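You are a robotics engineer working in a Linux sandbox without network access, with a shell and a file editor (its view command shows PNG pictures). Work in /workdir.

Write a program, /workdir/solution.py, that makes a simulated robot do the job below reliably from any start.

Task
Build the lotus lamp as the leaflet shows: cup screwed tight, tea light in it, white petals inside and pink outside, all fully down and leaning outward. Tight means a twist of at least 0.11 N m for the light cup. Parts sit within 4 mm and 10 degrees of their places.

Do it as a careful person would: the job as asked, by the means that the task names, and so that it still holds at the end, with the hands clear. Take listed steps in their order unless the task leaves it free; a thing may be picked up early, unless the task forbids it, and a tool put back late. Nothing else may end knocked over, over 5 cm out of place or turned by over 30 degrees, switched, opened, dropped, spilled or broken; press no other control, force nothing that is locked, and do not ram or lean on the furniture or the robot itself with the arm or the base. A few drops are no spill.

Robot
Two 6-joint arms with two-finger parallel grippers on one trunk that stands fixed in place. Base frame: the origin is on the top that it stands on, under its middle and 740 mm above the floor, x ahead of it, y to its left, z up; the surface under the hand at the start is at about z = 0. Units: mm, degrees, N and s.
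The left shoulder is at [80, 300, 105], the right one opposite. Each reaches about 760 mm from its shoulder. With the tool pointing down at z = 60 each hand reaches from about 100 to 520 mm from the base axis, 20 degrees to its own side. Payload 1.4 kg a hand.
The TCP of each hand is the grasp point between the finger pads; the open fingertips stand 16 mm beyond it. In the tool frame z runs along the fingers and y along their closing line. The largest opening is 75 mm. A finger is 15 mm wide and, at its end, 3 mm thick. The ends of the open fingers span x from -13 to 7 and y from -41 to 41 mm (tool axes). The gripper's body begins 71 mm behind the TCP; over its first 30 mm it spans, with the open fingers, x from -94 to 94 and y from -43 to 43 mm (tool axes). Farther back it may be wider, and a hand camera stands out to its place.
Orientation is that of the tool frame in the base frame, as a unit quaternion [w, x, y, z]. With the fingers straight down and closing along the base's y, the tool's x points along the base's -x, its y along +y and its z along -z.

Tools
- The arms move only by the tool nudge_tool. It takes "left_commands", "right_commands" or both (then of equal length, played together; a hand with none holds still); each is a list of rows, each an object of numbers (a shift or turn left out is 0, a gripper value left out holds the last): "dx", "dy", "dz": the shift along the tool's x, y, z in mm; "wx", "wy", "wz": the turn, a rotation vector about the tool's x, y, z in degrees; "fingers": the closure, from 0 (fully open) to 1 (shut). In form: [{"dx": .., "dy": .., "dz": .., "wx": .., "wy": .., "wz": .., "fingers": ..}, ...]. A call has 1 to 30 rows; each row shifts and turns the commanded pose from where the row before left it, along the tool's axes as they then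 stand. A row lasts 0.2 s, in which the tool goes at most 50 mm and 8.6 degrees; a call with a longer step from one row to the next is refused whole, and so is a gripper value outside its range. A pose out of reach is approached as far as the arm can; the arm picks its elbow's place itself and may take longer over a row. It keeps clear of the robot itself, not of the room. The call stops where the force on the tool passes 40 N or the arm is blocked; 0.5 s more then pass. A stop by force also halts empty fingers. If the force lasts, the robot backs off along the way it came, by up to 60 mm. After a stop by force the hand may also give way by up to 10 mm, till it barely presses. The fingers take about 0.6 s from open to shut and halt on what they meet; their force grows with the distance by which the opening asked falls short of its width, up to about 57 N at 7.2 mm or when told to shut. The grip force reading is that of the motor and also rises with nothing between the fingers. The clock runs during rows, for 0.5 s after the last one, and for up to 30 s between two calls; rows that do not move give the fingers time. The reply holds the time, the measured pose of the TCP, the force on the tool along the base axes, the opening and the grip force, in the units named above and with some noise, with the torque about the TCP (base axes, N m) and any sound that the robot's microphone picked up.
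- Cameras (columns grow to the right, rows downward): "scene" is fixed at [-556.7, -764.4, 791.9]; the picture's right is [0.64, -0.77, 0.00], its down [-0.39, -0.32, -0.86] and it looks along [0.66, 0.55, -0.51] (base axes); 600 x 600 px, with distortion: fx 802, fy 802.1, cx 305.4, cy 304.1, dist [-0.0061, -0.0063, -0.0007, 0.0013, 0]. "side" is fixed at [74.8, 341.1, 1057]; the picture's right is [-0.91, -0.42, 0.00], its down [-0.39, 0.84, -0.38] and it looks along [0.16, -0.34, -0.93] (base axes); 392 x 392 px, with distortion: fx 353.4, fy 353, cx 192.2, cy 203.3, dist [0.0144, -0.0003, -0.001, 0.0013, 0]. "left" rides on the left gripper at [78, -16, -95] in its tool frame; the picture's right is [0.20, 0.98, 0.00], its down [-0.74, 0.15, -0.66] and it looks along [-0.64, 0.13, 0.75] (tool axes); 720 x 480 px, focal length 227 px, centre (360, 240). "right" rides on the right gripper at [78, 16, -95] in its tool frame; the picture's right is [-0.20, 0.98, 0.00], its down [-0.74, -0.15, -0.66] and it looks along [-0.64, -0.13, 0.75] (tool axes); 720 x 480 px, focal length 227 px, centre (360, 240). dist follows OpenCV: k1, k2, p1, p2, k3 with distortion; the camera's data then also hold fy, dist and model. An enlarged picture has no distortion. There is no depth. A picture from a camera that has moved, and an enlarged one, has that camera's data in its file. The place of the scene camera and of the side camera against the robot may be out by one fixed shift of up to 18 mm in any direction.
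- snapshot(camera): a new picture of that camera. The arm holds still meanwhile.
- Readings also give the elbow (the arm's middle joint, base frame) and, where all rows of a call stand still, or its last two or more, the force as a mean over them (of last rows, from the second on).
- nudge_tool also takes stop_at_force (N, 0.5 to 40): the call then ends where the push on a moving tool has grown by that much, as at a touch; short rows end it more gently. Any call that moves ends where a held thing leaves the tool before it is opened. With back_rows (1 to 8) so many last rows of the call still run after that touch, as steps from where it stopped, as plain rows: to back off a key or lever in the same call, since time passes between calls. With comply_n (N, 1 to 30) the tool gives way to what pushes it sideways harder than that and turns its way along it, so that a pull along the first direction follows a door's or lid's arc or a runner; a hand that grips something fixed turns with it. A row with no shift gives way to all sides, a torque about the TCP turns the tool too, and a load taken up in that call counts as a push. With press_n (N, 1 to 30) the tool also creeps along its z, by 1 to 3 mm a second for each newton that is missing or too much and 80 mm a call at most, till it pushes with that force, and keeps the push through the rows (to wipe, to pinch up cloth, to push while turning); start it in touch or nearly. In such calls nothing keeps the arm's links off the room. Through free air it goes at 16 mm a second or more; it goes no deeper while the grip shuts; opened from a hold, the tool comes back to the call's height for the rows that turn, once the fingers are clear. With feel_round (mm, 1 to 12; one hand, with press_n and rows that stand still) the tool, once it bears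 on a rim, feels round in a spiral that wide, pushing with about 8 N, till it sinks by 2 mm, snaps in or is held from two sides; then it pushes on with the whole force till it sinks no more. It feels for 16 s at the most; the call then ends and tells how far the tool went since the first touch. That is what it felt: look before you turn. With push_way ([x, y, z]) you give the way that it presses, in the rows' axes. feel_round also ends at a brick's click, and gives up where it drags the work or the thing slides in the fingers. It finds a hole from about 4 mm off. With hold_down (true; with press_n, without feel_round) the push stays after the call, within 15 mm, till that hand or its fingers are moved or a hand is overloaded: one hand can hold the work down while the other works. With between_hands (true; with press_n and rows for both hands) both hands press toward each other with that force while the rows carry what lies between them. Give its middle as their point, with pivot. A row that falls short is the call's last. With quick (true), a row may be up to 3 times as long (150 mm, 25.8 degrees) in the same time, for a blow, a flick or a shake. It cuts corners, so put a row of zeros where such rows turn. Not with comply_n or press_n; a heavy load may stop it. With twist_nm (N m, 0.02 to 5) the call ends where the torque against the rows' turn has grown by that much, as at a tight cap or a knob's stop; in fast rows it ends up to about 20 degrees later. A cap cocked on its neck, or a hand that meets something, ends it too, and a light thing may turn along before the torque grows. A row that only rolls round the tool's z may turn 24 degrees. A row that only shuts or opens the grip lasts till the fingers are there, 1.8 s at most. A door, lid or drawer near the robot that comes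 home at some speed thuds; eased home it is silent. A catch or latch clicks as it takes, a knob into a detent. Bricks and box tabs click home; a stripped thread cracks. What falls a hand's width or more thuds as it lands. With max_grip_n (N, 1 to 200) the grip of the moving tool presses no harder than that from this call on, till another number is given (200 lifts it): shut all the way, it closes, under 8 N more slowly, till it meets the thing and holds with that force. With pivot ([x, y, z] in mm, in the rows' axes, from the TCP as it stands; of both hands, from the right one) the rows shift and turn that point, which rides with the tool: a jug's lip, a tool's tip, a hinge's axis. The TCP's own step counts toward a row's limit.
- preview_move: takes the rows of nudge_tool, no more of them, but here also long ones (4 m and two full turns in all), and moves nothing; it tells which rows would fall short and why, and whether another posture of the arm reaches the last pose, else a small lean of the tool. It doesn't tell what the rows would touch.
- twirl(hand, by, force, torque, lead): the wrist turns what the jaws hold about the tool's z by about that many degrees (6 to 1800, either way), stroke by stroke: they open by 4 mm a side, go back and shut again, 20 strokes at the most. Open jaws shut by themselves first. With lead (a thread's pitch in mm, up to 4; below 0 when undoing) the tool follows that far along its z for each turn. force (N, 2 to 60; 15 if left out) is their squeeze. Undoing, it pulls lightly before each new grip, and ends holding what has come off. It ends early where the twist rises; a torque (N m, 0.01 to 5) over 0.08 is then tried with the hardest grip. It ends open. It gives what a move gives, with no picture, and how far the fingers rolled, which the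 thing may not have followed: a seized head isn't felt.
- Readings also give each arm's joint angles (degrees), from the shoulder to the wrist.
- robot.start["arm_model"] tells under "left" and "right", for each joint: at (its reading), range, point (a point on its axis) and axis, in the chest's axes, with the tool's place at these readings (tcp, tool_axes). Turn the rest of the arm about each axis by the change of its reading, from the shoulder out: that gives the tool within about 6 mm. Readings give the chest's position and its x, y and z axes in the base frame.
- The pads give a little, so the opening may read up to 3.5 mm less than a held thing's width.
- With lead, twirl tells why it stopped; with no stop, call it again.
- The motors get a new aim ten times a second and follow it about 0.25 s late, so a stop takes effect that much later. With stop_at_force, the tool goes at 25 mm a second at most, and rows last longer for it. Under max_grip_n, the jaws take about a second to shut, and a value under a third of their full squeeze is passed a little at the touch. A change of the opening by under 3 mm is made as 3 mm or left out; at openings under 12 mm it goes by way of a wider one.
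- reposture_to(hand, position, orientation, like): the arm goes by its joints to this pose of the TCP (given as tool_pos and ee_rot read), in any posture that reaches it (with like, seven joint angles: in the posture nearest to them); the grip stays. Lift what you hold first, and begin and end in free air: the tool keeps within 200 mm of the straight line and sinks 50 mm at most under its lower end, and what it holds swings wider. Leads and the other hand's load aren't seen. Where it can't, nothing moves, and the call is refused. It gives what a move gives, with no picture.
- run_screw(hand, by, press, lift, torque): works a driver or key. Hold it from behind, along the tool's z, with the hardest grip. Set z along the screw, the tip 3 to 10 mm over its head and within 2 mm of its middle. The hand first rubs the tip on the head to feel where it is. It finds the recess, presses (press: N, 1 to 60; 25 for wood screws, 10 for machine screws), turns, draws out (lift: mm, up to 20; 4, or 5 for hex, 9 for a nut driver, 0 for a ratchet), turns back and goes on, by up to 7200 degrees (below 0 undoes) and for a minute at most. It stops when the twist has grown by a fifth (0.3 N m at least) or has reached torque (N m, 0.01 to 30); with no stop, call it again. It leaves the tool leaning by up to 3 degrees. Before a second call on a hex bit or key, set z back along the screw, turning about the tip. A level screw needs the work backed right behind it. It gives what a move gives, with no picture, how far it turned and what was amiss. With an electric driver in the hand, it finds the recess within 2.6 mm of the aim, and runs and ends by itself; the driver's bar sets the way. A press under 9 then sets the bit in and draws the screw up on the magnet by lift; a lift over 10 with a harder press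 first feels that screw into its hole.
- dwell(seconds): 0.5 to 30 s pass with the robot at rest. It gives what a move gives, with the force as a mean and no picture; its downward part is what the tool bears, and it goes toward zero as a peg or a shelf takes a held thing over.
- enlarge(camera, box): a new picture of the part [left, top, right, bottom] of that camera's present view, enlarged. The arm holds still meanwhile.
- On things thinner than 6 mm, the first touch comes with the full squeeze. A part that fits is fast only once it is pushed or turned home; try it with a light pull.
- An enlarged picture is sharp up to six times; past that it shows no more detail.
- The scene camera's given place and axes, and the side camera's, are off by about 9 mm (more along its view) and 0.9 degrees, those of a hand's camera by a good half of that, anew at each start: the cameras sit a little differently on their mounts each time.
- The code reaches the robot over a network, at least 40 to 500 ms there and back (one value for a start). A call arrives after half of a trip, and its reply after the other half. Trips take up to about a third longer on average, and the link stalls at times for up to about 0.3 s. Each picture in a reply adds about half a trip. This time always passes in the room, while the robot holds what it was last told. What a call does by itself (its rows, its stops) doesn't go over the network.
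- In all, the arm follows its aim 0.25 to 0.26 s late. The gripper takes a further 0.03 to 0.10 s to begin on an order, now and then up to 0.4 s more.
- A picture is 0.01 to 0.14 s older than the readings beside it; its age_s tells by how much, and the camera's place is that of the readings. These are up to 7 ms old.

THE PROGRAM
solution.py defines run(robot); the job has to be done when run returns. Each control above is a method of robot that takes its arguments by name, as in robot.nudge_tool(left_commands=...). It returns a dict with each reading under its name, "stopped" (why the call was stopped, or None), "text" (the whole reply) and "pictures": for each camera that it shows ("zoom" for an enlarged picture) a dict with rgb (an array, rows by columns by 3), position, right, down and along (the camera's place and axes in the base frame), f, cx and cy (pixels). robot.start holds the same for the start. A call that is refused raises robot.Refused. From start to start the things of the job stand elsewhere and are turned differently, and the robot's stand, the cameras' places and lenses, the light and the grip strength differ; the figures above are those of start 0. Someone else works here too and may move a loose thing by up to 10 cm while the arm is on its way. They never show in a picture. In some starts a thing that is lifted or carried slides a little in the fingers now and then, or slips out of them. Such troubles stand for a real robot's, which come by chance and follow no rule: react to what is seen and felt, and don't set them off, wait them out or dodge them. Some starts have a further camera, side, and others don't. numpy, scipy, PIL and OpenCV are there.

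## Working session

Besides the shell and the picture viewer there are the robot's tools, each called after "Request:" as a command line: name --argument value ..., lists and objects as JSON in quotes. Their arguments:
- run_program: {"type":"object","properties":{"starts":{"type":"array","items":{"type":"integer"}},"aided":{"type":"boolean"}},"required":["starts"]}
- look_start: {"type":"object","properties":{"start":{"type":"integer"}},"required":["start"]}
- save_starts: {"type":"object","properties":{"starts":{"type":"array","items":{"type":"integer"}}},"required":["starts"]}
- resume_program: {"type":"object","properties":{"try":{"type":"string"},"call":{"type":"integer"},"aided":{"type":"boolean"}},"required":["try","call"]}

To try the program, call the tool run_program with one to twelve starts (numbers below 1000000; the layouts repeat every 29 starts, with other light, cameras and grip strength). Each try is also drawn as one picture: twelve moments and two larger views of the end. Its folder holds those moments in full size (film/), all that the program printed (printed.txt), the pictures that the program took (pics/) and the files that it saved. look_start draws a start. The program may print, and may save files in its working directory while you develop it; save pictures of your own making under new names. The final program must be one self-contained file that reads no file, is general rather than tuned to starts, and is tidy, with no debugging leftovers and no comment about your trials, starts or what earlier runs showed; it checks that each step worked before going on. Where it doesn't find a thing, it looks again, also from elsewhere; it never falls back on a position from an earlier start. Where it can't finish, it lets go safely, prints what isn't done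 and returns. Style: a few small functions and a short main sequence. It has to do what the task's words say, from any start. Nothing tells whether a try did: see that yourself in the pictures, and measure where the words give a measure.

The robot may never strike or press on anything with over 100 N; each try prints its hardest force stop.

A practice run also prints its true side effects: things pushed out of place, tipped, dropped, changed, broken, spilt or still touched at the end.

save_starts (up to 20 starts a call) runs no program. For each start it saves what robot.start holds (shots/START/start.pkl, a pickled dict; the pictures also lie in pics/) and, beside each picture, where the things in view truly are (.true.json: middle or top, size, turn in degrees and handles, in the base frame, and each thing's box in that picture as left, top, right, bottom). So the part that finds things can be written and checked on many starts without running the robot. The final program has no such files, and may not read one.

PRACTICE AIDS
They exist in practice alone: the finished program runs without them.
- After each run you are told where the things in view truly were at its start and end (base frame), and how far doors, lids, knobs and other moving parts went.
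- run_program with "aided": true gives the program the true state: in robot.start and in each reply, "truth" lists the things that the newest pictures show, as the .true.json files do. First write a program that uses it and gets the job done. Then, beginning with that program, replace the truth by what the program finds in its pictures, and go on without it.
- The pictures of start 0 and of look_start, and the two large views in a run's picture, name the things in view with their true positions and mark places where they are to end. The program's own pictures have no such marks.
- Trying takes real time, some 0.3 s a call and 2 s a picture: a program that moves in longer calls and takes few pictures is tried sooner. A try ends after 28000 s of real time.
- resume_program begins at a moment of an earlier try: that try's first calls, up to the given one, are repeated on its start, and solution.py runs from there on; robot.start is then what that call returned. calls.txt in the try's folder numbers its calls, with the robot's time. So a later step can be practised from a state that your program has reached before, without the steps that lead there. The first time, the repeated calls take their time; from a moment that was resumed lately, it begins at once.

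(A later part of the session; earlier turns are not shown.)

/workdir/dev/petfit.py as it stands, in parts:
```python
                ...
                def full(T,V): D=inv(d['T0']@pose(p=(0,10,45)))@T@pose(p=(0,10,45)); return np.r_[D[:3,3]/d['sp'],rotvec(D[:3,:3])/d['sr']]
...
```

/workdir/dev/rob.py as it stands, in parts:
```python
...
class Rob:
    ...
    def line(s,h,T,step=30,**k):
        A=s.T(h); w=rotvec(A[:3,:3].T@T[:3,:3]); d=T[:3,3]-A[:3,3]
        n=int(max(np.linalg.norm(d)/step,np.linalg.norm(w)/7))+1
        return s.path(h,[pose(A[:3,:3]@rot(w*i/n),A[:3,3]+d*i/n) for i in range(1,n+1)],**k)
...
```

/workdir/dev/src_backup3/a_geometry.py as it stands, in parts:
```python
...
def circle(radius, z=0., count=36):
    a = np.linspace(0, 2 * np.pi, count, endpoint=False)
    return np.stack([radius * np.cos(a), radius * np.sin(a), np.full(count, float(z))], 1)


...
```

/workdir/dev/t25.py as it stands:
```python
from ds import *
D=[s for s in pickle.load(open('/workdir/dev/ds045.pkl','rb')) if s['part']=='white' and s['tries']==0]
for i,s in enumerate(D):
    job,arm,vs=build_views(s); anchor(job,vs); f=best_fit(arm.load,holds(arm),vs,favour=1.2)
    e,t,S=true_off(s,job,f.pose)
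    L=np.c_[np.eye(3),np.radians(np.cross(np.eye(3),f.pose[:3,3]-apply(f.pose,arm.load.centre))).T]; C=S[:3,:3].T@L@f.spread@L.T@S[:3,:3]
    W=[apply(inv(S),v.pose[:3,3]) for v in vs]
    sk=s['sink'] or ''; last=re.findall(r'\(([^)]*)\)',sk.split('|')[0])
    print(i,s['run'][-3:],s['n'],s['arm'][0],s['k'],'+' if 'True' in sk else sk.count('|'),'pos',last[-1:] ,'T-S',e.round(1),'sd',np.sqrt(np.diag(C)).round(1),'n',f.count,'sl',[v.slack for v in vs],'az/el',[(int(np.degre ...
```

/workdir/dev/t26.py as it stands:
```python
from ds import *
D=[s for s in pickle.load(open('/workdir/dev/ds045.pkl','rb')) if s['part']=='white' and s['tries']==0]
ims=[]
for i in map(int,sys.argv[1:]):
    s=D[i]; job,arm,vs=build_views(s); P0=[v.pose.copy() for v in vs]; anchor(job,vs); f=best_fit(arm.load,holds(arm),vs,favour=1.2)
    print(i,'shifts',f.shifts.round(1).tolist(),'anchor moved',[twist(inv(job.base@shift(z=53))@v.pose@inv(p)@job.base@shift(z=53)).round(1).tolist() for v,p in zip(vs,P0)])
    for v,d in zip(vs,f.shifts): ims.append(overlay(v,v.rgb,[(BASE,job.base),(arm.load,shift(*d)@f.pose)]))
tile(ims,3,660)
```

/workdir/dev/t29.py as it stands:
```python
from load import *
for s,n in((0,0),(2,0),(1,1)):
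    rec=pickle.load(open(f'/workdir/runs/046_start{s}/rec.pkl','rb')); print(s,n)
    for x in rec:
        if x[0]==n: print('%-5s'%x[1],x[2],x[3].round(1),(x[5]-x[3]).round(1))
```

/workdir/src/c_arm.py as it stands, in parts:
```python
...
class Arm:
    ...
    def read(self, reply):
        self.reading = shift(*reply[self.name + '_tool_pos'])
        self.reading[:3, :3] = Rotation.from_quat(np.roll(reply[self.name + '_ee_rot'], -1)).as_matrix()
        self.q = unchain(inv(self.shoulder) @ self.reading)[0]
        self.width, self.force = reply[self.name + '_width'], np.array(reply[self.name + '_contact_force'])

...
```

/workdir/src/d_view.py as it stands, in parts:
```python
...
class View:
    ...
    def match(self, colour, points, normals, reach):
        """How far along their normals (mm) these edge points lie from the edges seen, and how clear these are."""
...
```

```bash
cd /workdir && head -60 runs/046_start0/log.txt | cut -c1-260; ls runs/046_start0; head -30 runs/046_start0/calls.txt | cut -c1-400; python dev/t29.py | head -80
```

```text
#1 t=2.5 nudge_tool left n=8  [243.5, 483.4, 234.3] F [0.7, 2.0, 2.5] M [0.0, 0.04, -0.01] w 74.9 0.0 
    lag [-0.54 -0.64  0.57] [-0.04  0.48  0.01] q [ 45. -25. 105.  61.  -0.  -0.]
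#2 t=4.7 nudge_tool right n=8  [243.9, -483.1, 234.0] F [1.5, -2.0, 2.8] M [0.01, 0.02, 0.01] w 74.9 0.1 
    lag [-0.14  0.94  0.27] [0.18 0.35 0.22] q [-45. -25. 105.  61.   0.  -0.]
#3 t=8.3 nudge_tool left n=15  [374.5, 42.7, 180.9] F [-3.9, 1.2, -2.9] M [0.03, 0.0, 0.04] w 74.9 0.1 
    lag [-0.89  1.39 -0.92] [0.24 0.42 0.28] q [-31.   6.  93.  46.  29.  34.]
#4 t=9.9 nudge_tool left n=5  [373.9, 41.0, 180.0] F [3.4, -1.9, 2.1] M [0.03, 0.05, -0.05] w 74.9 0.1 
    lag [-1.39 -0.24 -1.52] [-0.04  0.28 -0.39] q [-31.   6.  93.  45.  29.  34.]
#5 t=11.1 dwell right n=0 {'seconds': 0.6} [243.4, -483.2, 233.0] F [0.2, 0.1, 1.4] M [0.03, 0.01, 0.03] w 74.9 0.1 
#6 t=12.2 nudge_tool left n=2  [374.0, 41.9, 177.8] F [2.8, -2.0, 1.5] M [0.0, 0.04, -0.03] w 74.9 0.1 
    lag [-1.33  0.69 -0.73] [ 0.01  0.24 -0.27] q [-31.   5.  94.  45.  29.  34.]
#7 t=14.4 nudge_tool left n=8  [373.4, 41.6, 180.5] F [2.1, 0.6, 0.9] M [-0.01, 0.05, -0.03] w 74.9 0.1 
    lag [-1.29 -0.15 -0.74] [ 0.07  0.51 -0.3 ] q [-31.   6.  93.  46.  29.  34.]
#8 t=15.6 dwell right n=0 {'seconds': 0.6} [243.4, -483.2, 232.9] F [1.2, -0.5, 1.0] M [0.01, 0.06, -0.01] w 74.9 0.0 
#9 t=16.6 nudge_tool left n=2  [373.4, 41.1, 178.0] F [3.3, -0.6, 0.9] M [-0.03, 0.01, -0.04] w 74.9 0.0 
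    lag [-1.33 -0.62 -0.25] [ 0.08  0.45 -0.44] q [-31.   6.  94.  45.  29.  34.]
#10 t=19.2 nudge_tool left n=10  [374.6, 41.9, 182.2] F [2.0, 0.3, 1.8] M [0.04, 0.01, -0.03] w 74.9 0.1 
    lag [-1.13 -0.17 -0.13] [ 0.22  0.21 -0.43] q [-31.   6.  93.  46.  29.  35.]
#11 t=20.4 dwell right n=0 {'seconds': 0.6} [243.4, -483.2, 232.9] F [0.4, -0.6, 0.3] M [-0.01, 0.05, 0.02] w 74.9 0.1 
#12 t=21.4 nudge_tool left n=2  [374.8, 41.8, 179.3] F [1.8, 0.9, 1.6] M [0.06, 0.06, -0.04] w 74.9 0.0 
    lag [-0.97 -0.24 -0.04] [ 0.28  0.3  -0.46] q [-31.   6.  93.  46.  29.  35.]
#13 t=24.4 nudge_tool left n=12  [374.3, 41.2, 181.4] F [3.6, -0.3, 2.6] M [0.0, 0.05, 0.0] w 74.9 0.0 
    lag [-2.06  0.27 -0.72] [-0.04  0.28 -0.39] q [-31.   6.  93.  46.  29.  34.]
#14 t=25.7 dwell right n=0 {'seconds': 0.6} [243.4, -483.2, 232.9] F [0.7, -0.9, 1.2] M [0.03, 0.01, 0.0] w 74.9 0.1 
#15 t=26.7 nudge_tool left n=2  [374.5, 40.7, 178.7] F [3.7, -1.7, 2.7] M [0.01, 0.07, -0.01] w 74.9 0.1 
    lag [-1.9  -0.2  -0.42] [-0.13  0.16 -0.43] q [-31.   6.  94.  45.  29.  34.]
#16 t=28.3 nudge_tool left n=5  [374.3, 41.9, 180.4] F [3.4, -1.5, 1.3] M [0.01, 0.03, -0.01] w 74.9 0.1 
    lag [-1.82 -0.34 -0.62] [ 0.02  0.31 -0.57] q [-31.   6.  93.  46.  30.  35.]
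#17 t=29.5 dwell right n=0 {'seconds': 0.6} [243.4, -483.2, 232.9] F [1.0, -0.1, -0.6] M [0.0, 0.02, 0.01] w 74.9 0.1 
#18 t=31.1 nudge_tool left n=5  [374.7, 42.0, 177.9] F [2.6, -0.9, 1.9] M [0.03, 0.02, -0.03] w 74.9 0.0 
    lag [-1.46 -0.22 -0.13] [-0.04  0.22 -0.54] q [-31.   6.  94.  45.  30.  35.]
#19 t=33.4 nudge_tool left n=8  [373.6, 40.9, 181.2] F [2.5, -0.5, -0.1] M [0.01, 0.02, -0.03] w 74.9 0.1 
    lag [-1.24 -0.51 -0.13] [ 0.16  0.13 -0.41] q [-31.   6.  93.  46.  29.  34.]
#20 t=34.6 dwell right n=0 {'seconds': 0.6} [243.4, -483.2, 232.9] F [0.0, -0.1, 0.1] M [0.02, 0.01, -0.02] w 74.9 0.1 
#21 t=36.2 nudge_tool left n=5  [372.7, 41.4, 178.2] F [3.2, -1.2, 1.5] M [-0.03, 0.06, -0.05] w 74.9 0.1 
    lag [-2.19  0.01 -0.13] [ 0.28  0.36 -0.31] q [-31.   5.  94.  45.  29.  34.]
#22 t=38.9 nudge_tool left n=10  [373.5, 40.6, 181.5] F [-1.3, 0.9, -3.0] M [-0.07, -0.04, -0.03] w 74.9 0.2 
    lag [-1.8  -0.71 -0.37] [ 0.04  0.22 -0.36] q [-31.   6.  93.  46.  29.  34.]
#23 t=40.1 dwell right n=0 {'seconds': 0.6} [243.4, -483.2, 233.0] F [0.6, 0.5, 0.0] M [0.03, 0.02, -0.02] w 74.9 0.1 
#24 t=41.8 nudge_tool left n=5  [373.1, 40.7, 178.9] F [2.6, -0.4, 0.3] M [-0.05, 0.06, -0.08] w 74.9 0.1 
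    lag [-2.24 -0.59  0.03] [ 0.3   0.21 -0.25] q [-31.   6.  94.  45.  29.  34.]
#25 t=44.8 nudge_tool left n=12  [374.1, 40.6, 182.2] F [3.4, -0.7, 1.6] M [-0.01, 0.0, -0.03] w 74.9 0.0 
    lag [-1.33 -0.4   0.7 ] [ 0.1   0.3  -0.38] q [-31.   6.  93.  46.  29.  34.]
#26 t=46.0 dwell right n=0 {'seconds': 0.6} [243.5, -483.2, 233.0] F [0.1, 0.1, 0.4] M [0.02, 0.05, -0.02] w 74.9 0.1 
#27 t=47.6 nudge_tool left n=5  [373.6, 41.1, 178.9] F [3.5, -1.1, 1.3] M [0.03, 0.05, -0.02] w 74.9 0.1 
    lag [-1.88  0.12  0.39] [ 0.13  0.34 -0.32] q [-31.   6.  94.  45.  29.  34.]
#28 t=49.2 nudge_tool left n=5  [373.1, 41.1, 183.0] F [2.9, -0.6, 2.9] M [0.02, 0.04, -0.05] w 74.9 0.1 
    lag [-1.88  0.13 -0.11] [ 0.1   0.36 -0.24] q [-31.   6.  93.  46.  29.  34.]
#29 t=50.4 dwell right n=0 {'seconds': 0.6} [243.5, -483.2, 233.0] F [0.0, 0.6, 0.3] M [0.0, 0.05, -0.04] w 74.9 0.1 
#30 t=51.5 nudge_tool left n=2  [372.9, 40.7, 180.7] F [3.6, -1.1, 1.8] M [0.03, 0.03, -0.01] w 74.9 0.1 
    lag [-2.12 -0.25  0.58] [ 0.02  0.36 -0.42] q [-31.   6.  93.  46.  29.  34.]
#31 t=53.8 nudge_tool left n=8  [373.5, 41.0, 184.0] F [3.3, -1.3, 2.0] M [0.0, 0.02, -0.04] w 74.9 0.1 
    lag [-1.92 -0.42  1.11] [ 0.01  0.45 -0.63] q [-31.   6.  92.  47.  30.  34.]
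#32 t=55.0 dwell right n=0 {'seconds': 0.6} [243.5, -483.2, 233.1] F [0.2, 0.0, 0.3] M [0.02, 0.03, 0.0] w 74.9 0.2 
#33 t=56.0 nudge_tool left n=2  [374.0, 41.2, 180.4] F [1.7, -0.7, 0.8] M [0.05, 0.07, -0.02] w 74.9 0.1 
    lag [-1.47 -0.19  0.51] [ 0.01  0.45 -0.63] q [-31.   6.  93.  46.  30.  35.]
#34 t=58.6 nudge_tool left n=10  [374.3, 40.9, 183.6] F [2.1, -0.9, 1.6] M [0.03, 0.08, -0.03] w 74.9 0.1 
    lag [-1.39 -0.99  1.71] [ 0.21  0.3  -0.64] q [-31.   6.  92.  47.  29.  35.]
#35 t=59.8 dwell right n=0 {'seconds': 0.6} [243.5, -483.2, 233.1] F [-0.3, -0.7, -0.4] M [0.03, 0.06, 0.0] w 74.9 0.1 
#36 t=60.8 nudge_tool left n=2  [374.2, 41.1, 180.5] F [0.6, -0.3, 1.5] M [-0.02, 0.0, 0.0] w 74.9 0.1 
calls.txt
film
film.png
log.txt
pics
printed.txt
rec.pkl
solution.py
1 2.5 s nudge_tool
2 4.7 s nudge_tool
3 8.3 s nudge_tool
4 9.9 s nudge_tool
5 11.1 s dwell
6 12.2 s nudge_tool
7 14.4 s nudge_tool
8 15.6 s dwell
9 16.6 s nudge_tool
10 19.2 s nudge_tool
11 20.4 s dwell
12 21.4 s nudge_tool
13 24.4 s nudge_tool
14 25.7 s dwell
15 26.7 s nudge_tool
16 28.3 s nudge_tool
17 29.5 s dwell
18 31.1 s nudge_tool
19 33.4 s nudge_tool
20 34.6 s dwell
21 36.2 s nudge_tool
22 38.9 s nudge_tool
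23 40.1 s dwell
24 41.8 s nudge_tool
25 44.8 s nudge_tool
26 46.0 s dwell
27 47.6 s nudge_tool
28 49.2 s nudge_tool
29 50.4 s dwell
30 51.5 s nudge_tool
0 0
now   1.6 [-1.7 -0.3 -1.5] [0.1 1.  0.8]
ease  1.6 [-1.8 -0.1 -0.7] [ 0.  -0.5  0.5]
slow  1.6 [-1.3  0.  -0.1] [ 0.1 -0.   0.1]
fine  1.6 [-2.3  0.2 -0.7] [ 0.3 -0.6  0.3]
now   0.6 [-2.1 -0.3 -0.6] [0.4 0.1 0.5]
ease  0.6 [-1.4 -0.4 -0.1] [-1.2  0.6  0. ]
slow  0.6 [-2.  -0.7 -0.3] [-0.4  0.4  0.4]
fine  0.6 [-1.6 -0.3  0.7] [-0.6  0.6 -0.3]
now   1.6 [-2.2  0.2 -0.1] [-0.2 -0.5  0.7]
ease  1.6 [-2.3 -0.4  1.2] [ 0.4  0.2 -0.6]
slow  1.6 [-1.6 -0.8  1.7] [-0.1  0.2 -0.1]
fine  1.6 [-1.6  0.2  0.9] [-1.  -0.8  0.8]
now   0.6 [-2.4 -0.9  0.3] [0.2 0.2 1. ]
ease  0.6 [-2.3 -0.8  1.4] [0.4 0.2 0.2]
slow  0.6 [-1.5 -0.5  1.7] [-0.8 -0.9  0.1]
fine  0.6 [-2.  -1.2  1.8] [-0.6  0.3  0.1]
now   1.6 [-3.  -0.6  1.2] [ 0.1 -0.3  0.7]
ease  1.6 [-2.4 -1.4  2.6] [-0.2  0.2 -0.9]
slow  1.6 [-2.  -1.2  2.5] [-0.1 -0.3 -0.5]
fine  1.6 [-2.4 -1.7  3.4] [-0.2  0.6 -1.5]
now   0.6 [-2.4 -1.5  2.6] [-0.3  0.3  0. ]
ease  0.6 [-2.5 -1.1  2.2] [-0.1 -0.5  0.9]
slow  0.6 [-2.9 -1.6  2.3] [0.5 0.5 0.8]
fine  0.6 [-2.4 -1.1  3.1] [ 0.1 -0.2 -0.1]
2 0
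now   1.6 [-0.   3.3  0.5] [-0.4 -0.6 -1. ]
ease  1.6 [-0.7  1.8 -1. ] [ 0.4  0.1 -0.2]
slow  1.6 [ 0.1  1.5 -1. ] [-0.3  0.7 -0.1]
fine  1.6 [ 0.  -0.2 -1. ] [0.1 0.4 0.3]
now   0.6 [ 0.6  1.2 -1.6] [-0.4 -0.  -0.8]
ease  0.6 [-0.4  2.  -1.8] [1.3 0.5 0.8]
slow  0.6 [ 1.1  1.8 -2. ] [-1.   0.8 -0.9]
fine  0.6 [ 1.7  1.3 -2.1] [-0.9  1.  -0.7]
now   1.6 [ 0.6  2.6 -2.4] [ 0.4 -0.1 -0.3]
ease  1.6 [ 0.5  1.6 -2.5] [1.5 0.4 1.7]
slow  1.6 [ 2.   1.6 -2.3] [ 0.1  0.4 -0.2]
fine  1.6 [ 2.4  1.9 -2.9] [-0.1 -0.4  0.5]
now   0.6 [ 3.4  1.7 -2.9] [-2.1 -0.1  0.6]
ease  0.6 [ 1.6  2.1 -2.2] [0.3 0.5 0.1]
slow  0.6 [ 2.8  1.6 -4.4] [-0.3  0.5  1.7]
fine  0.6 [ 3.1  1.  -3.6] [ 0.3  0.4 -0.9]
now   1.6 [ 4.4  1.1 -3.6] [-0.3  0.8  0.4]
ease  1.6 [ 3.5  1.3 -4. ] [-0.2 -0.1 -0.3]
slow  1.6 [ 4.   2.  -3.5] [ 0.1 -0.5 -0.1]
fine  1.6 [ 3.9  1.4 -3.6] [-0.  -0.3 -0.2]
now   0.6 [ 5.   2.2 -4.2] [-0.2 -0.4  0.3]
ease  0.6 [ 3.2  2.3 -2.8] [ 1.  -1.  -0.6]
slow  0.6 [ 5.1  1.6 -3.8] [-1.   0.2  0.6]
fine  0.6 [ 5.1  0.7 -3.6] [-0.2  1.4 -1. ]
1 1
now   1.6 [-3.3  6.6  4.6] [ 1.  -5.3 -4.5]
ease  1.6 [-1.4  3.9  6.2] [-2.3 -3.7 -9.2]
slow  1.6 [-2.5  2.4 -2.7] [-0.  -1.3  0.4]
fine  1.6 [-2.9  1.2 -1.6] [ 0.3 -0.7 -1. ]
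now   0.6 [-2.3  0.7 -3.3] [-1.1 -0.3 -0.3]
ease  0.6 [-2.6  0.8 -3.8] [-0.6  0.   0.4]
slow  0.6 [-3.6  1.  -3.7] [0.8 0.3 0.9]
fine  0.6 [-3.4  1.1 -3. ] [-0.2 -0.4 -0.4]
now   1.6 [-3.4  1.5 -4.3] [ 0.2 -1.  -0.2]
ease  1.6 [-2.9  1.  -2.9] [-0.6 -0.5 -0.4]
slow  1.6 [-2.   0.9 -2. ] [-0.3  0.  -1.8]
fine  1.6 [-1.9  1.2 -2.1] [-0.  -0.1 -1.7]
now   0.6 [-2.2  1.6 -2.4] [-0.4 -0.7 -1.8]
ease  0.6 [-2.5  1.3 -4.2] [0.2 0.1 1. ]
slow  0.6 [-3.4  1.1 -4.2] [0.  0.2 0.2]
fine  0.6 [-3.1  0.9 -5.2] [-0.6  0.5  0.8]
now   1.6 [-1.3  2.5 -2.5] [-0.8 -1.  -1.3]
ease  1.6 [-4.3  1.6 -3.8] [ 0.6 -0.4 -0.7]
slow  1.6 [-4.5  2.4 -4.3] [ 1.1 -0.5  0.4]
fine  1.6 [-3.8  1.5 -5.3] [0.6 0.4 0.8]
now   0.6 [-1.9  2.4 -2.4] [-1.9 -0.4 -2.1]
ease  0.6 [-3.9  1.4 -5.2] [1.4 0.5 2.8]
slow  0.6 [-4.2  1.7 -5. ] [ 0.5 -0.4 -0.8]
fine  0.6 [-4.4  1.  -5.6] [ 0.   0.3 -0.1]
```

```bash
cd /workdir && cat > dev/t30.py <<'E'
import re,sys,numpy as np
import matplotlib; matplotlib.use('Agg')
E
python -c "import matplotlib" ; cat > dev/t30.py <<'E'
import re,sys,numpy as np,cv2
ims=[]
for f in sys.argv[1:]:
    L=open(f).read().split('\n'); D={'left':[],'right':[]}; S={'left':[],'right':[]}
    for i,l in enumerate(L):
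        m=re.match(r'#(\d+) t=(\S+) nudge_tool (\w+) n=(\d+)',l)
        if m:
            n,h,k,last=int(m[1]),m[3],int(m[4]),l
            if 'STOP' in l: S[h].append(n)
        if l.startswith('    lag') and 'stop_at' not in last and 'twist' not in last:
            a,b=[np.array(x.split(),float) for x in re.findall(r'\[([^\]]*)\]',l)[:2]]
            D[h].append([n,*a,*b])
    for h in D:
        d=np.array(D[h]); im=np.full((220,1500,3),255,np.uint8); sx=1500/(n+1)
        for y in(55,165): cv2.line(im,(0,y),(1500,y),(200,200,200))
        for s in S[h]: cv2.line(im,(int(s*sx),0),(int(s*sx),220),(180,180,0))
        for r in d:
            for k,c in enumerate([(0,0,255),(0,160,0),(255,0,0)]):
                cv2.circle(im,(int(r[0]*sx),int(55-r[1+k]*10)),1,c,-1); cv2.circle(im,(int(r[0]*sx),int(165-r[4+k]*25)),1,c,-1)
        cv2.putText(im,f[-20:]+h,(5,12),0,.4,(0,0,0)); cv2.line(im,(0,219),(1500,219),(0,0,0)); ims.append(im)
        print(f,h,'rms',np.sqrt((d[:,1:]**2).mean(0)).round(2))
cv2.imwrite('/workdir/dev/v.png',np.vstack(ims))
E
python dev/t30.py runs/045_start116/log.txt runs/045_start122/log.txt runs/045_start113/log.txt
```

```text
runs/045_start116/log.txt left rms [1.81 1.58 2.42 0.34 0.32 0.4 ]
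runs/045_start116/log.txt right rms [1.59 1.84 2.39 0.41 0.45 0.27]
runs/045_start122/log.txt left rms [3.03 1.04 1.78 0.29 0.31 0.43]
runs/045_start122/log.txt right rms [1.55 0.84 1.71 0.32 0.4  0.28]
runs/045_start113/log.txt left rms [2.05 1.4  2.79 0.52 0.43 0.37]
runs/045_start113/log.txt right rms [1.5  1.4  1.28 0.27 0.38 0.42]Traceback (most recent call last):
  File "<string>", line 1, in <module>
    import matplotlib
ModuleNotFoundError: No module named 'matplotlib'
```

View /workdir/dev/v.png

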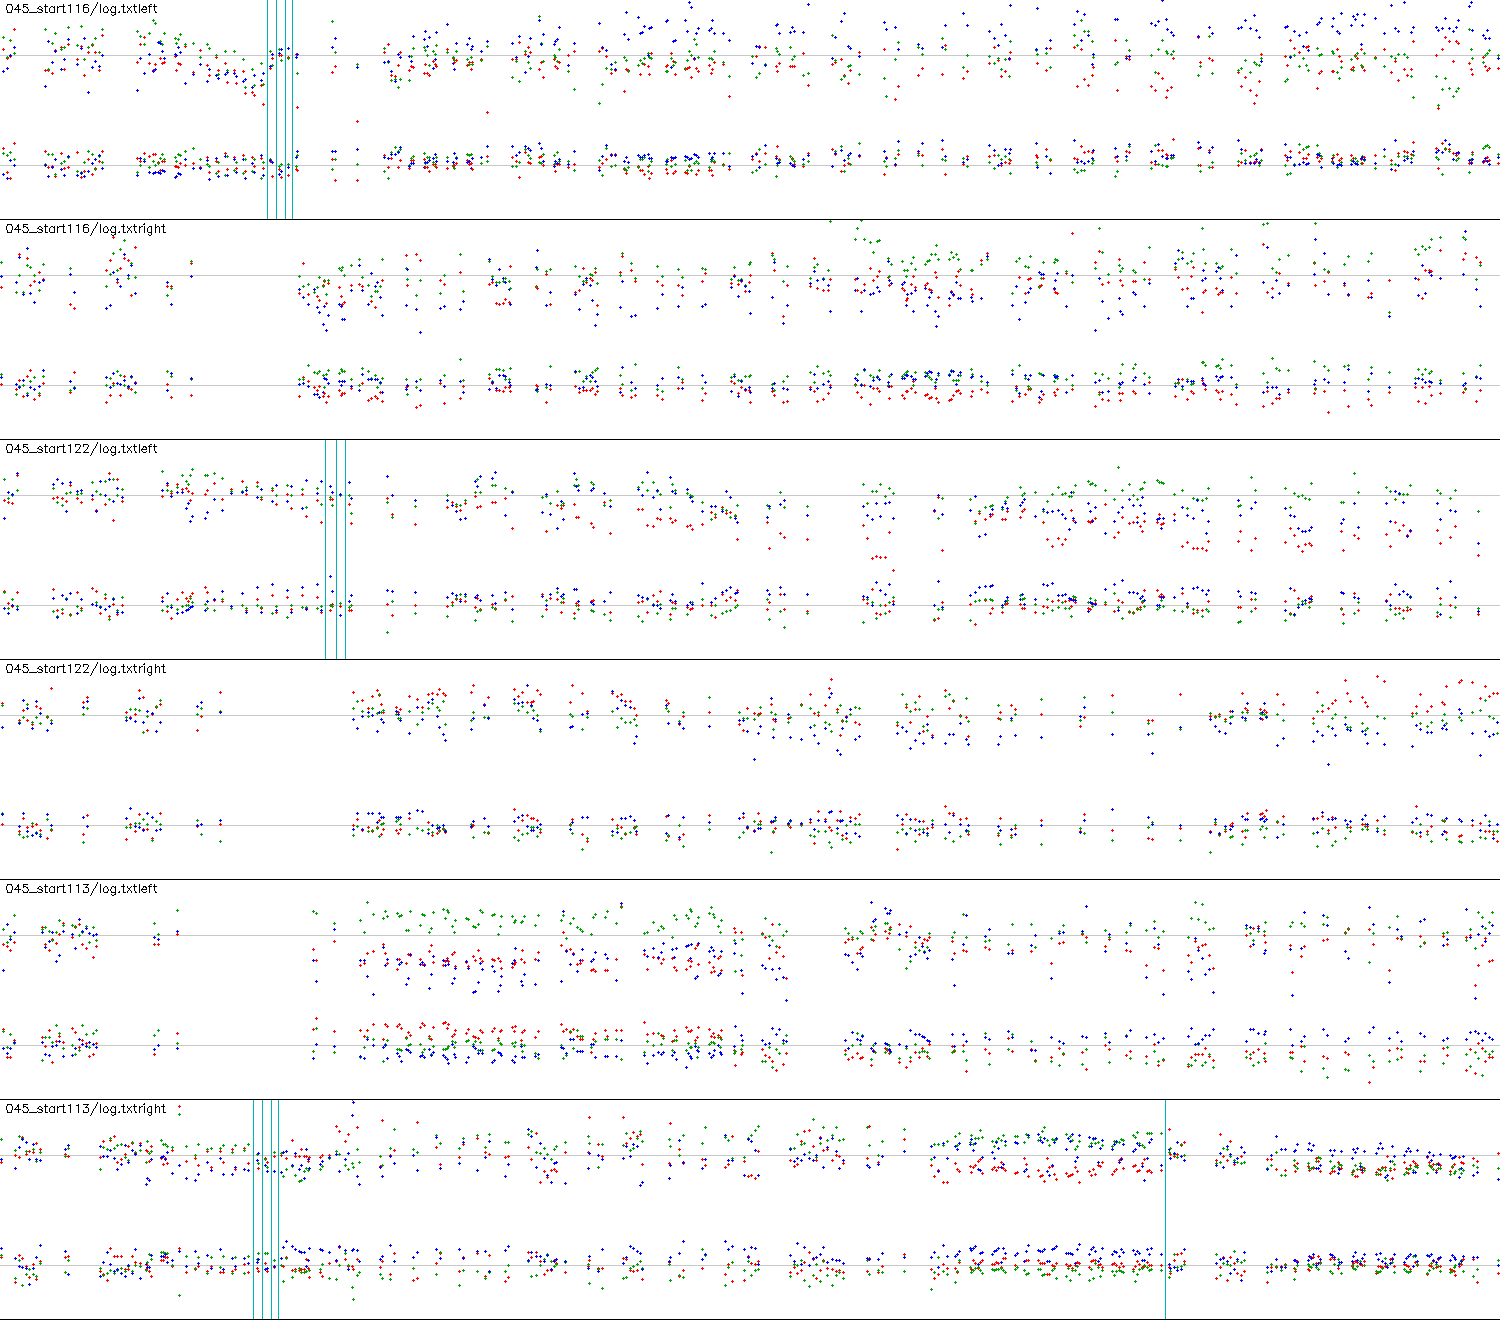

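```bash
cd /workdir/dev && time python t25.py | cut -c1-230; python - <<'E'
import pickle
D=pickle.load(open('/workdir/dev/ds045.pkl','rb'))
E
```

```text
0 112 221 l 1 1 pos ['-0.7 -0.8 22.7'] T-S [-0.8 -0.4 -0.1] sd [0.2 0.2 0.2] n 139 sl [0.2, 0.2, 0.2] az/el [(98, 34), (-157, 35), (-62, 60)]
1 112 281 l 4 3 pos ['0.2 -0.0 23.4'] T-S [ 0.2 -0.3 -0.6] sd [0.2 0.3 0.2] n 111 sl [0.2, 0.2, 0.2] az/el [(-81, 36), (60, 25), (-46, 43)]
2 112 335 l 0 3 pos ['0.8 1.0 21.3'] T-S [ 7.2 -4.8  4.1] sd [0.7 0.7 0.4] n 84 sl [0.2, 0.2, 0.2] az/el [(-80, 27), (-42, 26), (-38, 25)]
3 112 436 r 0 1 pos ['-0.7 1.4 21.8'] T-S [ 6.  -4.8 -1.9] sd [0.3 0.3 0.2] n 107 sl [0.2, 0.2, 0.2] az/el [(-103, 29), (136, 25), (150, 31)]
4 112 575 l 4 1 pos ['0.0 0.1 22.8'] T-S [-0.6 -0.7 -0. ] sd [0.3 0.3 0.2] n 80 sl [0.2, 0.2, 0.2] az/el [(-86, 32), (59, 26), (28, 26)]
5 112 654 l 3 + pos ['-0.2 0.2 21.0'] T-S [ 0.4  0.6 -0.3] sd [0.4 0.7 0.5] n 100 sl [1.5, 0.2, 0.2] az/el [(-85, 25), (66, 42), (60, 28)]
6 112 698 l 2 1 pos ['-0.1 0.4 22.7'] T-S [ 0.   0.3 -0.4] sd [0.2 0.2 0.2] n 123 sl [0.2, 0.2, 0.2] az/el [(98, 33), (163, 34), (-128, 51)]
7 113 225 l 0 2 pos ['0.3 -0.2 22.2'] T-S [0.7 1.8 0.3] sd [0.3 0.8 0.7] n 137 sl [0.2, 0.2, 0.2] az/el [(-85, 15), (72, 32), (70, 42)]
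8 113 279 l 0 1 pos ['-0.0 -0.3 21.5'] T-S [-0.2  0.3  0.4] sd [0.3 0.3 0.3] n 91 sl [0.2, 0.2, 0.2] az/el [(-86, 10), (41, 35), (102, 53)]
9 113 343 l 3 + pos ['0.3 -0.1 21.6'] T-S [-0.2 -1.7  0.2] sd [0.2 0.3 0.2] n 107 sl [0.2, 0.2, 0.2] az/el [(93, 22), (141, 25), (-138, 48)]
10 113 389 l 0 1 pos ['-0.2 0.5 23.4'] T-S [-0.7  0.6 -0.4] sd [0.3 0.2 0.3] n 90 sl [0.2, 0.2, 0.2] az/el [(-84, 23), (-20, 42), (88, 44)]
11 113 502 l 0 + pos ['-0.7 0.6 22.4'] T-S [-0.   0.6 -1.2] sd [0.4 0.4 0.3] n 77 sl [0.2, 0.2, 0.2] az/el [(-85, 24), (-30, 33), (-45, 45)]
12 113 550 r 4 1 pos ['0.1 -0.4 22.7'] T-S [-0.8  1.6 -1.4] sd [0.2 0.2 0.2] n 138 sl [0.2, 0.2, 0.2] az/el [(82, 34), (-46, 51), (-70, 59)]
13 113 605 r 4 1 pos ['0.1 0.7 22.8'] T-S [-1.2  1.4 -1.3] sd [0.2 0.2 0.2] n 137 sl [0.2, 0.2, 0.2] az/el [(88, 20), (-43, 44), (-49, 47)]
14 113 659 r 4 0 pos [] T-S [-1.2  1.6 -1.5] sd [0.2 0.3 0.2] n 132 sl [0.2, 0.2, 0.2] az/el [(90, 10), (-57, 52), (-51, 52)]
15 113 742 r 4 1 pos ['0.3 -0.0 22.5'] T-S [-1.7  1.6 -0.8] sd [0.2 0.2 0.2] n 155 sl [0.2, 0.2, 0.2] az/el [(83, 32), (-49, 49), (-40, 50)]
16 113 797 r 4 1 pos ['-0.6 -0.2 21.7'] T-S [-0.6  1.7 -1.4] sd [0.2 0.2 0.2] n 155 sl [0.2, 0.2, 0.2] az/el [(82, 15), (-65, 56), (-51, 47)]
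17 114 234 l 3 1 pos ['-1.0 -0.2 21.4'] T-S [ 0.1 -0.8 -0.3] sd [0.2 0.2 0.2] n 139 sl [0.2, 0.2, 0.2] az/el [(96, 27), (149, 31), (-171, 39)]
18 114 292 r 4 1 pos ['0.1 -0.6 22.9'] T-S [-1.2  1.5 -0.6] sd [0.2 0.2 0.2] n 130 sl [0.2, 0.2, 0.2] az/el [(82, 36), (-42, 46), (-63, 55)]
19 114 341 r 4 1 pos ['0.3 0.0 23.3'] T-S [-0.5  0.5 -1.5] sd [0.2 0.2 0.2] n 149 sl [0.2, 0.2, 0.2] az/el [(85, 28), (-33, 49), (-37, 46)]
20 114 392 r 4 1 pos ['0.3 0.3 23.5'] T-S [-1.3  0.8 -1.5] sd [0.2 0.2 0.2] n 138 sl [0.2, 0.2, 0.2] az/el [(86, 24), (-41, 50), (-37, 52)]
21 114 464 l 0 1 pos ['-0.1 0.5 22.2'] T-S [-2.4  1.2 -2.4] sd [0.4 0.3 0.5] n 117 sl [0.2, 0.2, 0.2] az/el [(-75, 31), (-36, 51), (-35, 48)]
22 114 558 r 1 1 pos ['0.4 1.6 23.2'] T-S [ 0.4 -0.3 -0.1] sd [0.6 0.2 0.3] n 79 sl [0.2, 0.2, 0.2] az/el [(-92, 36), (168, 37), (176, 25)]
23 114 619 l 2 + pos ['-0.3 0.3 21.7'] T-S [-0.3  0.5 -1.1] sd [0.2 0.2 0.2] n 132 sl [0.2, 0.2, 0.2] az/el [(96, 34), (-123, 56), (-56, 57)]
24 114 664 l 0 1 pos ['0.7 0.6 21.9'] T-S [ 0.4 -0.2 -0.5] sd [0.3 0.2 0.3] n 121 sl [1.5, 0.2, 0.2] az/el [(-81, 45), (-38, 45), (38, 37)]
25 115 224 l 4 + pos ['0.0 -0.1 21.6'] T-S [-0.  -1.2  0.4] sd [0.4 0.5 0.3] n 95 sl [0.2, 0.2, 0.2] az/el [(-82, 26), (52, 27), (45, 31)]
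26 115 271 l 0 1 pos ['0.3 0.1 22.3'] T-S [-3.4 -3.4 -3.1] sd [0.3 0.3 0.3] n 106 sl [0.2, 0.2, 0.2] az/el [(-79, 36), (38, 26), (42, 29)]
27 115 354 l 0 2 pos ['-0.4 -0.1 22.2'] T-S [-0.9  0.8 -0.8] sd [0.4 0.3 0.4] n 106 sl [0.2, 0.2, 0.2] az/el [(-80, 37), (-43, 46), (-38, 54)]
28 115 411 l 0 1 pos ['0.3 -0.6 21.6'] T-S [-0.3 -0.4 -0.2] sd [0.2 0.2 0.2] n 101 sl [0.2, 0.2, 0.2] az/el [(-77, 35), (-44, 52), (45, 33)]
29 115 526 l 2 + pos ['0.1 0.6 20.8'] T-S [ 0.5 -0.1 -0.7] sd [0.2 0.2 0.2] n 112 sl [0.2, 0.2, 0.2] az/el [(96, 34), (-158, 46), (-146, 54)]
30 115 573 l 0 2 pos ['2.7 -0.5 21.6'] T-S [ 0.6 -1.1  1.8] sd [0.3 0.4 0.4] n 97 sl [0.2, 0.2, 0.2] az/el [(-80, 37), (-50, 58), (-52, 55)]
31 115 661 l 3 1 pos ['-1.2 0.8 23.6'] T-S [-0.6  0.6 -1.4] sd [0.3 0.5 0.3] n 97 sl [0.2, 0.2, 0.2] az/el [(97, 32), (132, 27), (119, 24)]
32 115 750 r 1 + pos ['-0.1 -0.2 21.8'] T-S [-0.3  0.5 -1.4] sd [0.7 0.6 0.6] n 99 sl [1.5, 0.2, 0.2] az/el [(-94, 46), (140, 27), (139, 39)]
33 116 234 l 0 1 pos ['1.2 -0.3 22.9'] T-S [ 0.9 -0.1  0.7] sd [0.5 0.3 0.3] n 86 sl [0.2, 0.2, 0.2] az/el [(-81, 26), (-35, 39), (-26, 43)]
34 116 306 l 2 + pos ['1.5 -0.2 23.3'] T-S [-0.3 -0.5 -0.2] sd [0.2 0.2 0.3] n 115 sl [0.2, 0.2, 0.2] az/el [(99, 38), (-140, 51), (179, 34)]
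35 116 353 l 1 1 pos ['-0.2 0.3 22.6'] T-S [-1.4 -0.1 -0.8] sd [0.2 0.2 0.2] n 90 sl [0.2, 0.2, 0.2] az/el [(99, 24), (-57, 68), (-123, 34)]
36 116 437 l 4 + pos ['-0.2 -0.0 21.6'] T-S [ 0.2 -0.7  0.4] sd [0.2 0.2 0.3] n 123 sl [1.5, 0.2, 0.2] az/el [(-86, 31), (34, 29), (129, 49)]
37 116 499 r 3 1 pos ['0.4 -0.5 23.1'] T-S [-0.3  1.  -0.7] sd [0.2 0.2 0.2] n 108 sl [0.2, 0.2, 0.2] az/el [(81, 34), (31, 27), (21, 26)]
38 117 348 r 1 1 pos ['-0.2 0.1 21.6'] T-S [ 1.5  0.2 -3.8] sd [0.4 0.2 0.3] n 59 sl [0.2, 0.2, 0.2] az/el [(-92, 18), (170, 31), (-179, 33)]
39 117 426 r 4 1 pos ['0.0 0.4 22.2'] T-S [-1.2  1.1 -1.2] sd [0.2 0.3 0.2] n 113 sl [0.2, 0.2, 0.2] az/el [(87, 17), (-52, 56), (-69, 65)]
40 117 509 l 0 1 pos ['0.2 -0.2 21.9'] T-S [ 0.9 -0.8 -0.4] sd [0.3 0.2 0.3] n 85 sl [0.2, 0.2, 0.2] az/el [(-76, 31), (49, 28), (-29, 56)]
41 117 561 l 1 3 pos ['-0.4 -0.8 22.5'] T-S [-0.6  0.5 -1.3] sd [0.7 0.6 0.6] n 84 sl [0.2, 0.2, 0.2] az/el [(-67, 18), (-34, 42), (-44, 34)]
42 117 616 l 0 0 pos [] T-S [3.1 1.1 0.5] sd [0.5 0.5 0.3] n 119 sl [0.2, 0.2, 0.2] az/el [(-76, 31), (40, 24), (47, 30)]
43 117 684 r 1 + pos ['-0.4 -0.8 22.6'] T-S [ 0.1  0.  -1.2] sd [0.3 0.2 0.4] n 91 sl [1.5, 0.2, 0.2] az/el [(-91, 19), (-157, 48), (130, 43)]
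44 118 210 r 1 1 pos ['-0.2 0.3 20.3'] T-S [-0.8 -0.1 -0.3] sd [0.4 0.2 0.4] n 78 sl [1.5, 0.2, 0.2] az/el [(-97, 19), (-162, 43), (149, 42)]
45 118 269 l 3 1 pos ['-0.2 -0.3 23.0'] T-S [-0.5 -0.2 -0.9] sd [0.3 0.3 0.2] n 104 sl [0.2, 0.2, 0.2] az/el [(95, 28), (158, 31), (143, 36)]
46 118 328 l 2 + pos ['0.1 0.1 23.3'] T-S [ 1.2  1.8 -1. ] sd [0.2 0.2 0.2] n 145 sl [0.2, 0.2, 0.2] az/el [(96, 34), (-123, 62), (-147, 59)]
47 118 373 r 4 1 pos ['-0.1 0.2 21.0'] T-S [-0.5  0.7 -1.4] sd [0.2 0.2 0.2] n 144 sl [0.2, 0.2, 0.2] az/el [(83, 33), (-40, 44), (-48, 46)]
48 118 422 r 4 + pos ['-0.3 0.1 22.1'] T-S [-0.6  0.6 -1.1] sd [0.2 0.2 0.2] n 138 sl [0.2, 0.2, 0.2] az/el [(86, 33), (-48, 48), (-48, 62)]
49 118 471 l 0 + pos ['0.6 -1.0 20.8'] T-S [ 0.6 -0.3  0. ] sd [0.3 0.3 0.2] n 94 sl [0.2, 0.2, 0.2] az/el [(-83, 52), (46, 25), (47, 25)]
50 119 204 r 1 1 pos ['-0.2 0.3 22.5'] T-S [-0.5 -0.9 -0.2] sd [0.2 0.2 0.2] n 107 sl [0.2, 0.2, 0.2] az/el [(-96, 28), (114, 29), (-150, 41)]
51 119 254 r 1 1 pos ['0.2 -0.0 21.3'] T-S [-1.2  0.4 -0.3] sd [0.4 0.3 0.3] n 114 sl [1.5, 0.2, 0.2] az/el [(-100, 19), (113, 24), (154, 30)]
52 119 307 r 0 3 pos ['0.2 0.1 21.9'] T-S [ 1.1  0.4 -0.7] sd [0.3 0.2 0.4] n 118 sl [0.2, 0.2, 0.2] az/el [(-108, 24), (-161, 47), (-158, 51)]
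53 119 361 r 0 3 pos ['-0.1 0.4 23.1'] T-S [ 0.3 -0.1 -0.6] sd [0.5 0.4 0.6] n 94 sl [1.5, 0.2, 0.2] az/el [(-116, 16), (-148, 51), (-126, 39)]
54 119 469 l 4 + pos ['0.2 -0.3 23.1'] T-S [0.5 0.2 0.4] sd [0.4 0.5 0.5] n 98 sl [1.5, 0.2, 0.2] az/el [(-85, 17), (56, 34), (40, 45)]
55 119 514 l 2 + pos ['-0.5 0.8 21.8'] T-S [-0.9 -0.8 -0.7] sd [0.3 0.2 0.2] n 98 sl [0.2, 0.2, 0.2] az/el [(111, 36), (-156, 36), (-161, 39)]
56 119 561 l 3 1 pos ['-0.3 -0.3 20.4'] T-S [-1.9  0.6 -0.4] sd [0.3 0.4 0.3] n 99 sl [0.2, 0.2, 0.2] az/el [(94, 24), (137, 29), (135, 25)]
57 119 618 r 0 + pos ['0.4 -0.2 23.4'] T-S [ 0.1 -0.5  0.5] sd [0.2 0.2 0.3] n 166 sl [0.2, 0.2, 0.2] az/el [(-82, 73), (-133, 52), (-120, 64)]
58 120 256 r 0 1 pos ['-1.1 -0.5 21.6'] T-S [-0.9 -0.2  0.2] sd [0.3 0.2 0.2] n 191 sl [0.2, 0.2, 0.2] az/el [(-22, 83), (-159, 42), (-151, 34)]
59 120 317 l 2 1 pos ['-0.2 0.2 22.9'] T-S [-0.7  0.8 -1. ] sd [0.2 0.2 0.2] n 109 sl [0.2, 0.2, 0.2] az/el [(95, 32), (-152, 28), (-75, 66)]
60 120 376 l 4 1 pos ['-0.4 -1.7 21.4'] T-S [-0.9 -1.  -0.5] sd [0.2 0.2 0.2] n 110 sl [0.2, 0.2, 0.2] az/el [(-88, 32), (46, 42), (122, 27)]
61 120 477 r 1 + pos ['0.5 1.3 22.9'] T-S [ 0.1  0.2 -0.7] sd [0.3 0.2 0.3] n 101 sl [0.2, 0.2, 0.2] az/el [(-100, 53), (164, 29), (155, 28)]
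62 120 524 l 4 + pos ['0.3 0.3 21.1'] T-S [-1.  -0.1 -1.2] sd [0.2 0.2 0.2] n 101 sl [0.2, 0.2, 0.2] az/el [(-88, 32), (87, 26), (22, 35)]
63 120 568 l 3 + pos ['-0.2 0.2 23.3'] T-S [-0.5 -2.  -0.4] sd [0.2 0.3 0.2] n 116 sl [0.2, 0.2, 0.2] az/el [(95, 33), (132, 25), (132, 47)]
64 121 302 l 0 2 pos ['-0.4 -0.1 22.1'] T-S [ 1.2 -1.2  0.6] sd [0.5 0.4 0.4] n 76 sl [0.2, 0.2, 0.2] az/el [(-82, 30), (-30, 26), (-33, 45)]
65 121 396 l 0 2 pos ['0.2 0.1 21.2'] T-S [ 1.4 -2.   1.8] sd [1.1 0.6 0.7] n 81 sl [1.5, 0.2, 0.2] az/el [(-76, 14), (-30, 36), (-30, 30)]
66 121 473 l 0 2 pos ['0.4 -0.3 20.7'] T-S [ 1.2 -1.4  0.5] sd [0.6 0.5 0.4] n 84 sl [0.2, 0.2, 0.2] az/el [(-83, 31), (-32, 28), (-39, 41)]
67 121 613 l 2 + pos ['0.1 -0.5 23.4'] T-S [-0.5 -0.5  0.1] sd [0.2 0.2 0.2] n 106 sl [0.2, 0.2, 0.2] az/el [(97, 35), (139, 32), (-158, 33)]
68 121 661 r 3 1 pos ['-0.3 -0.2 22.6'] T-S [-0.5  0.8 -1.8] sd [0.2 0.4 0.3] n 93 sl [0.2, 0.2, 0.2] az/el [(91, 19), (-52, 61), (-81, 67)]
69 122 229 l 4 + pos ['-0.1 0.3 22.7'] T-S [ 1.  -0.4 -0.2] sd [0.5 0.4 0.3] n 100 sl [0.2, 0.2, 0.2] az/el [(-79, 29), (47, 27), (37, 36)]
70 122 275 l 0 + pos ['0.3 -0.3 22.2'] T-S [ 0.4 -0.5 -0.5] sd [0.2 0.2 0.3] n 98 sl [0.2, 0.2, 0.2] az/el [(-77, 38), (-45, 59), (52, 40)]
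71 122 320 l 2 + pos ['-0.4 0.1 21.6'] T-S [-0.5  1.2 -0.6] sd [0.2 0.3 0.2] n 110 sl [0.2, 0.2, 0.2] az/el [(100, 40), (-146, 27), (-85, 62)]
72 122 367 r 1 + pos ['-0.2 0.2 19.7'] T-S [-0.5 -0.1 -0.1] sd [0.2 0.2 0.2] n 115 sl [0.2, 0.2, 0.2] az/el [(-97, 51), (164, 33), (129, 47)]
73 122 475 l 3 + pos ['0.2 -0.1 22.1'] T-S [-0.8  1.5 -0.4] sd [0.3 0.5 0.3] n 107 sl [0.2, 0.2, 0.2] az/el [(99, 26), (136, 34), (122, 25)]
74 123 238 l 2 1 pos ['0.2 -0.3 21.2'] T-S [-0.1 -0.5 -1.2] sd [0.2 0.2 0.2] n 122 sl [0.2, 0.2, 0.2] az/el [(97, 40), (-169, 31), (-166, 35)]
75 123 295 r 1 + pos ['0.9 -0.0 21.8'] T-S [-0.  -0.1 -0.8] sd [0.2 0.2 0.3] n 113 sl [0.2, 0.2, 0.2] az/el [(-104, 30), (135, 34), (-151, 51)]
76 123 342 l 4 + pos ['0.4 0.2 20.6'] T-S [ 0.  -0.2 -0.6] sd [0.2 0.4 0.2] n 122 sl [0.2, 0.2, 0.2] az/el [(-83, 28), (62, 27), (74, 28)]
77 123 386 l 0 1 pos ['0.3 0.0 20.9'] T-S [-0.8  1.  -0.7] sd [0.5 0.6 0.9] n 115 sl [1.5, 0.2, 0.2] az/el [(-81, 44), (-48, 50), (-58, 49)]
78 123 437 l 0 1 pos ['0.3 0.3 23.6'] T-S [-0.9  1.3  0.1] sd [0.7 0.8 1. ] n 83 sl [1.5, 0.2, 0.2] az/el [(-75, 42), (-50, 46), (-43, 43)]
79 123 489 l 0 2 pos ['-0.2 0.3 22.6'] T-S [0.3 0.6 0.8] sd [0.7 0.8 1. ] n 92 sl [1.5, 0.2, 0.2] az/el [(-77, 30), (-46, 44), (-47, 40)]
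80 123 632 l 0 3 pos ['-0.2 -0.4 19.6'] T-S [-1.   1.6 -1.5] sd [0.5 0.5 0.8] n 113 sl [1.5, 0.2, 0.2] az/el [(-81, 43), (-52, 49), (-32, 48)]
81 123 784 l 0 + pos ['-0.2 -1.2 20.6'] T-S [-1.   1.6 -1.7] sd [0.5 0.5 1. ] n 90 sl [1.5, 0.2, 0.2] az/el [(-82, 44), (-45, 59), (-50, 48)]
82 123 829 l 3 + pos ['-0.3 0.0 21.5'] T-S [-1.1 -0.4 -0.7] sd [0.3 0.2 0.2] n 94 sl [0.2, 0.2, 0.2] az/el [(96, 26), (162, 34), (158, 26)]
real	0m23.403s
user	0m22.675s
sys	0m0.374s
```

```bash
cd /workdir/dev && python t26.py 12 19 24 35
```

```text
12 shifts [[-0.0, 0.2, 0.1], [-0.0, 0.1, -0.1], [0.1, -0.2, -0.1]] anchor moved [[0.6, 0.5, 0.4, -0.0, 0.1, -0.1], [-0.8, -1.4, 0.8, -0.1, 0.0, -0.1], [0.1, 1.0, 1.2, 0.0, -0.1, 0.2]]
19 shifts [[0.2, 0.0, 0.1], [-0.0, -0.0, 0.0], [-0.2, 0.0, -0.1]] anchor moved [[1.2, 0.6, 1.3, 0.0, -0.0, -0.2], [-0.5, -0.6, 0.0, -0.1, 0.2, -0.0], [-0.6, 0.2, 0.4, -0.2, 0.1, 0.2]]
24 shifts [[-0.7, -1.2, -1.9], [0.1, 0.0, 0.0], [-0.0, 0.0, -0.0]] anchor moved [[-0.0, -0.0, -0.0, -0.0, -0.0, -0.0], [1.0, 1.6, 1.8, -0.1, 0.0, -0.1], [-0.9, -1.3, -1.0, -0.1, 0.1, 0.1]]
35 shifts [[0.1, -0.0, -0.1], [-0.1, -0.0, -0.1], [0.1, 0.0, 0.1]] anchor moved [[1.2, 0.8, 0.3, -0.1, 0.1, 0.0], [-1.0, -0.4, -0.3, 0.0, 0.1, 0.0], [0.2, -0.3, 0.2, -0.0, 0.2, -0.1]]
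```

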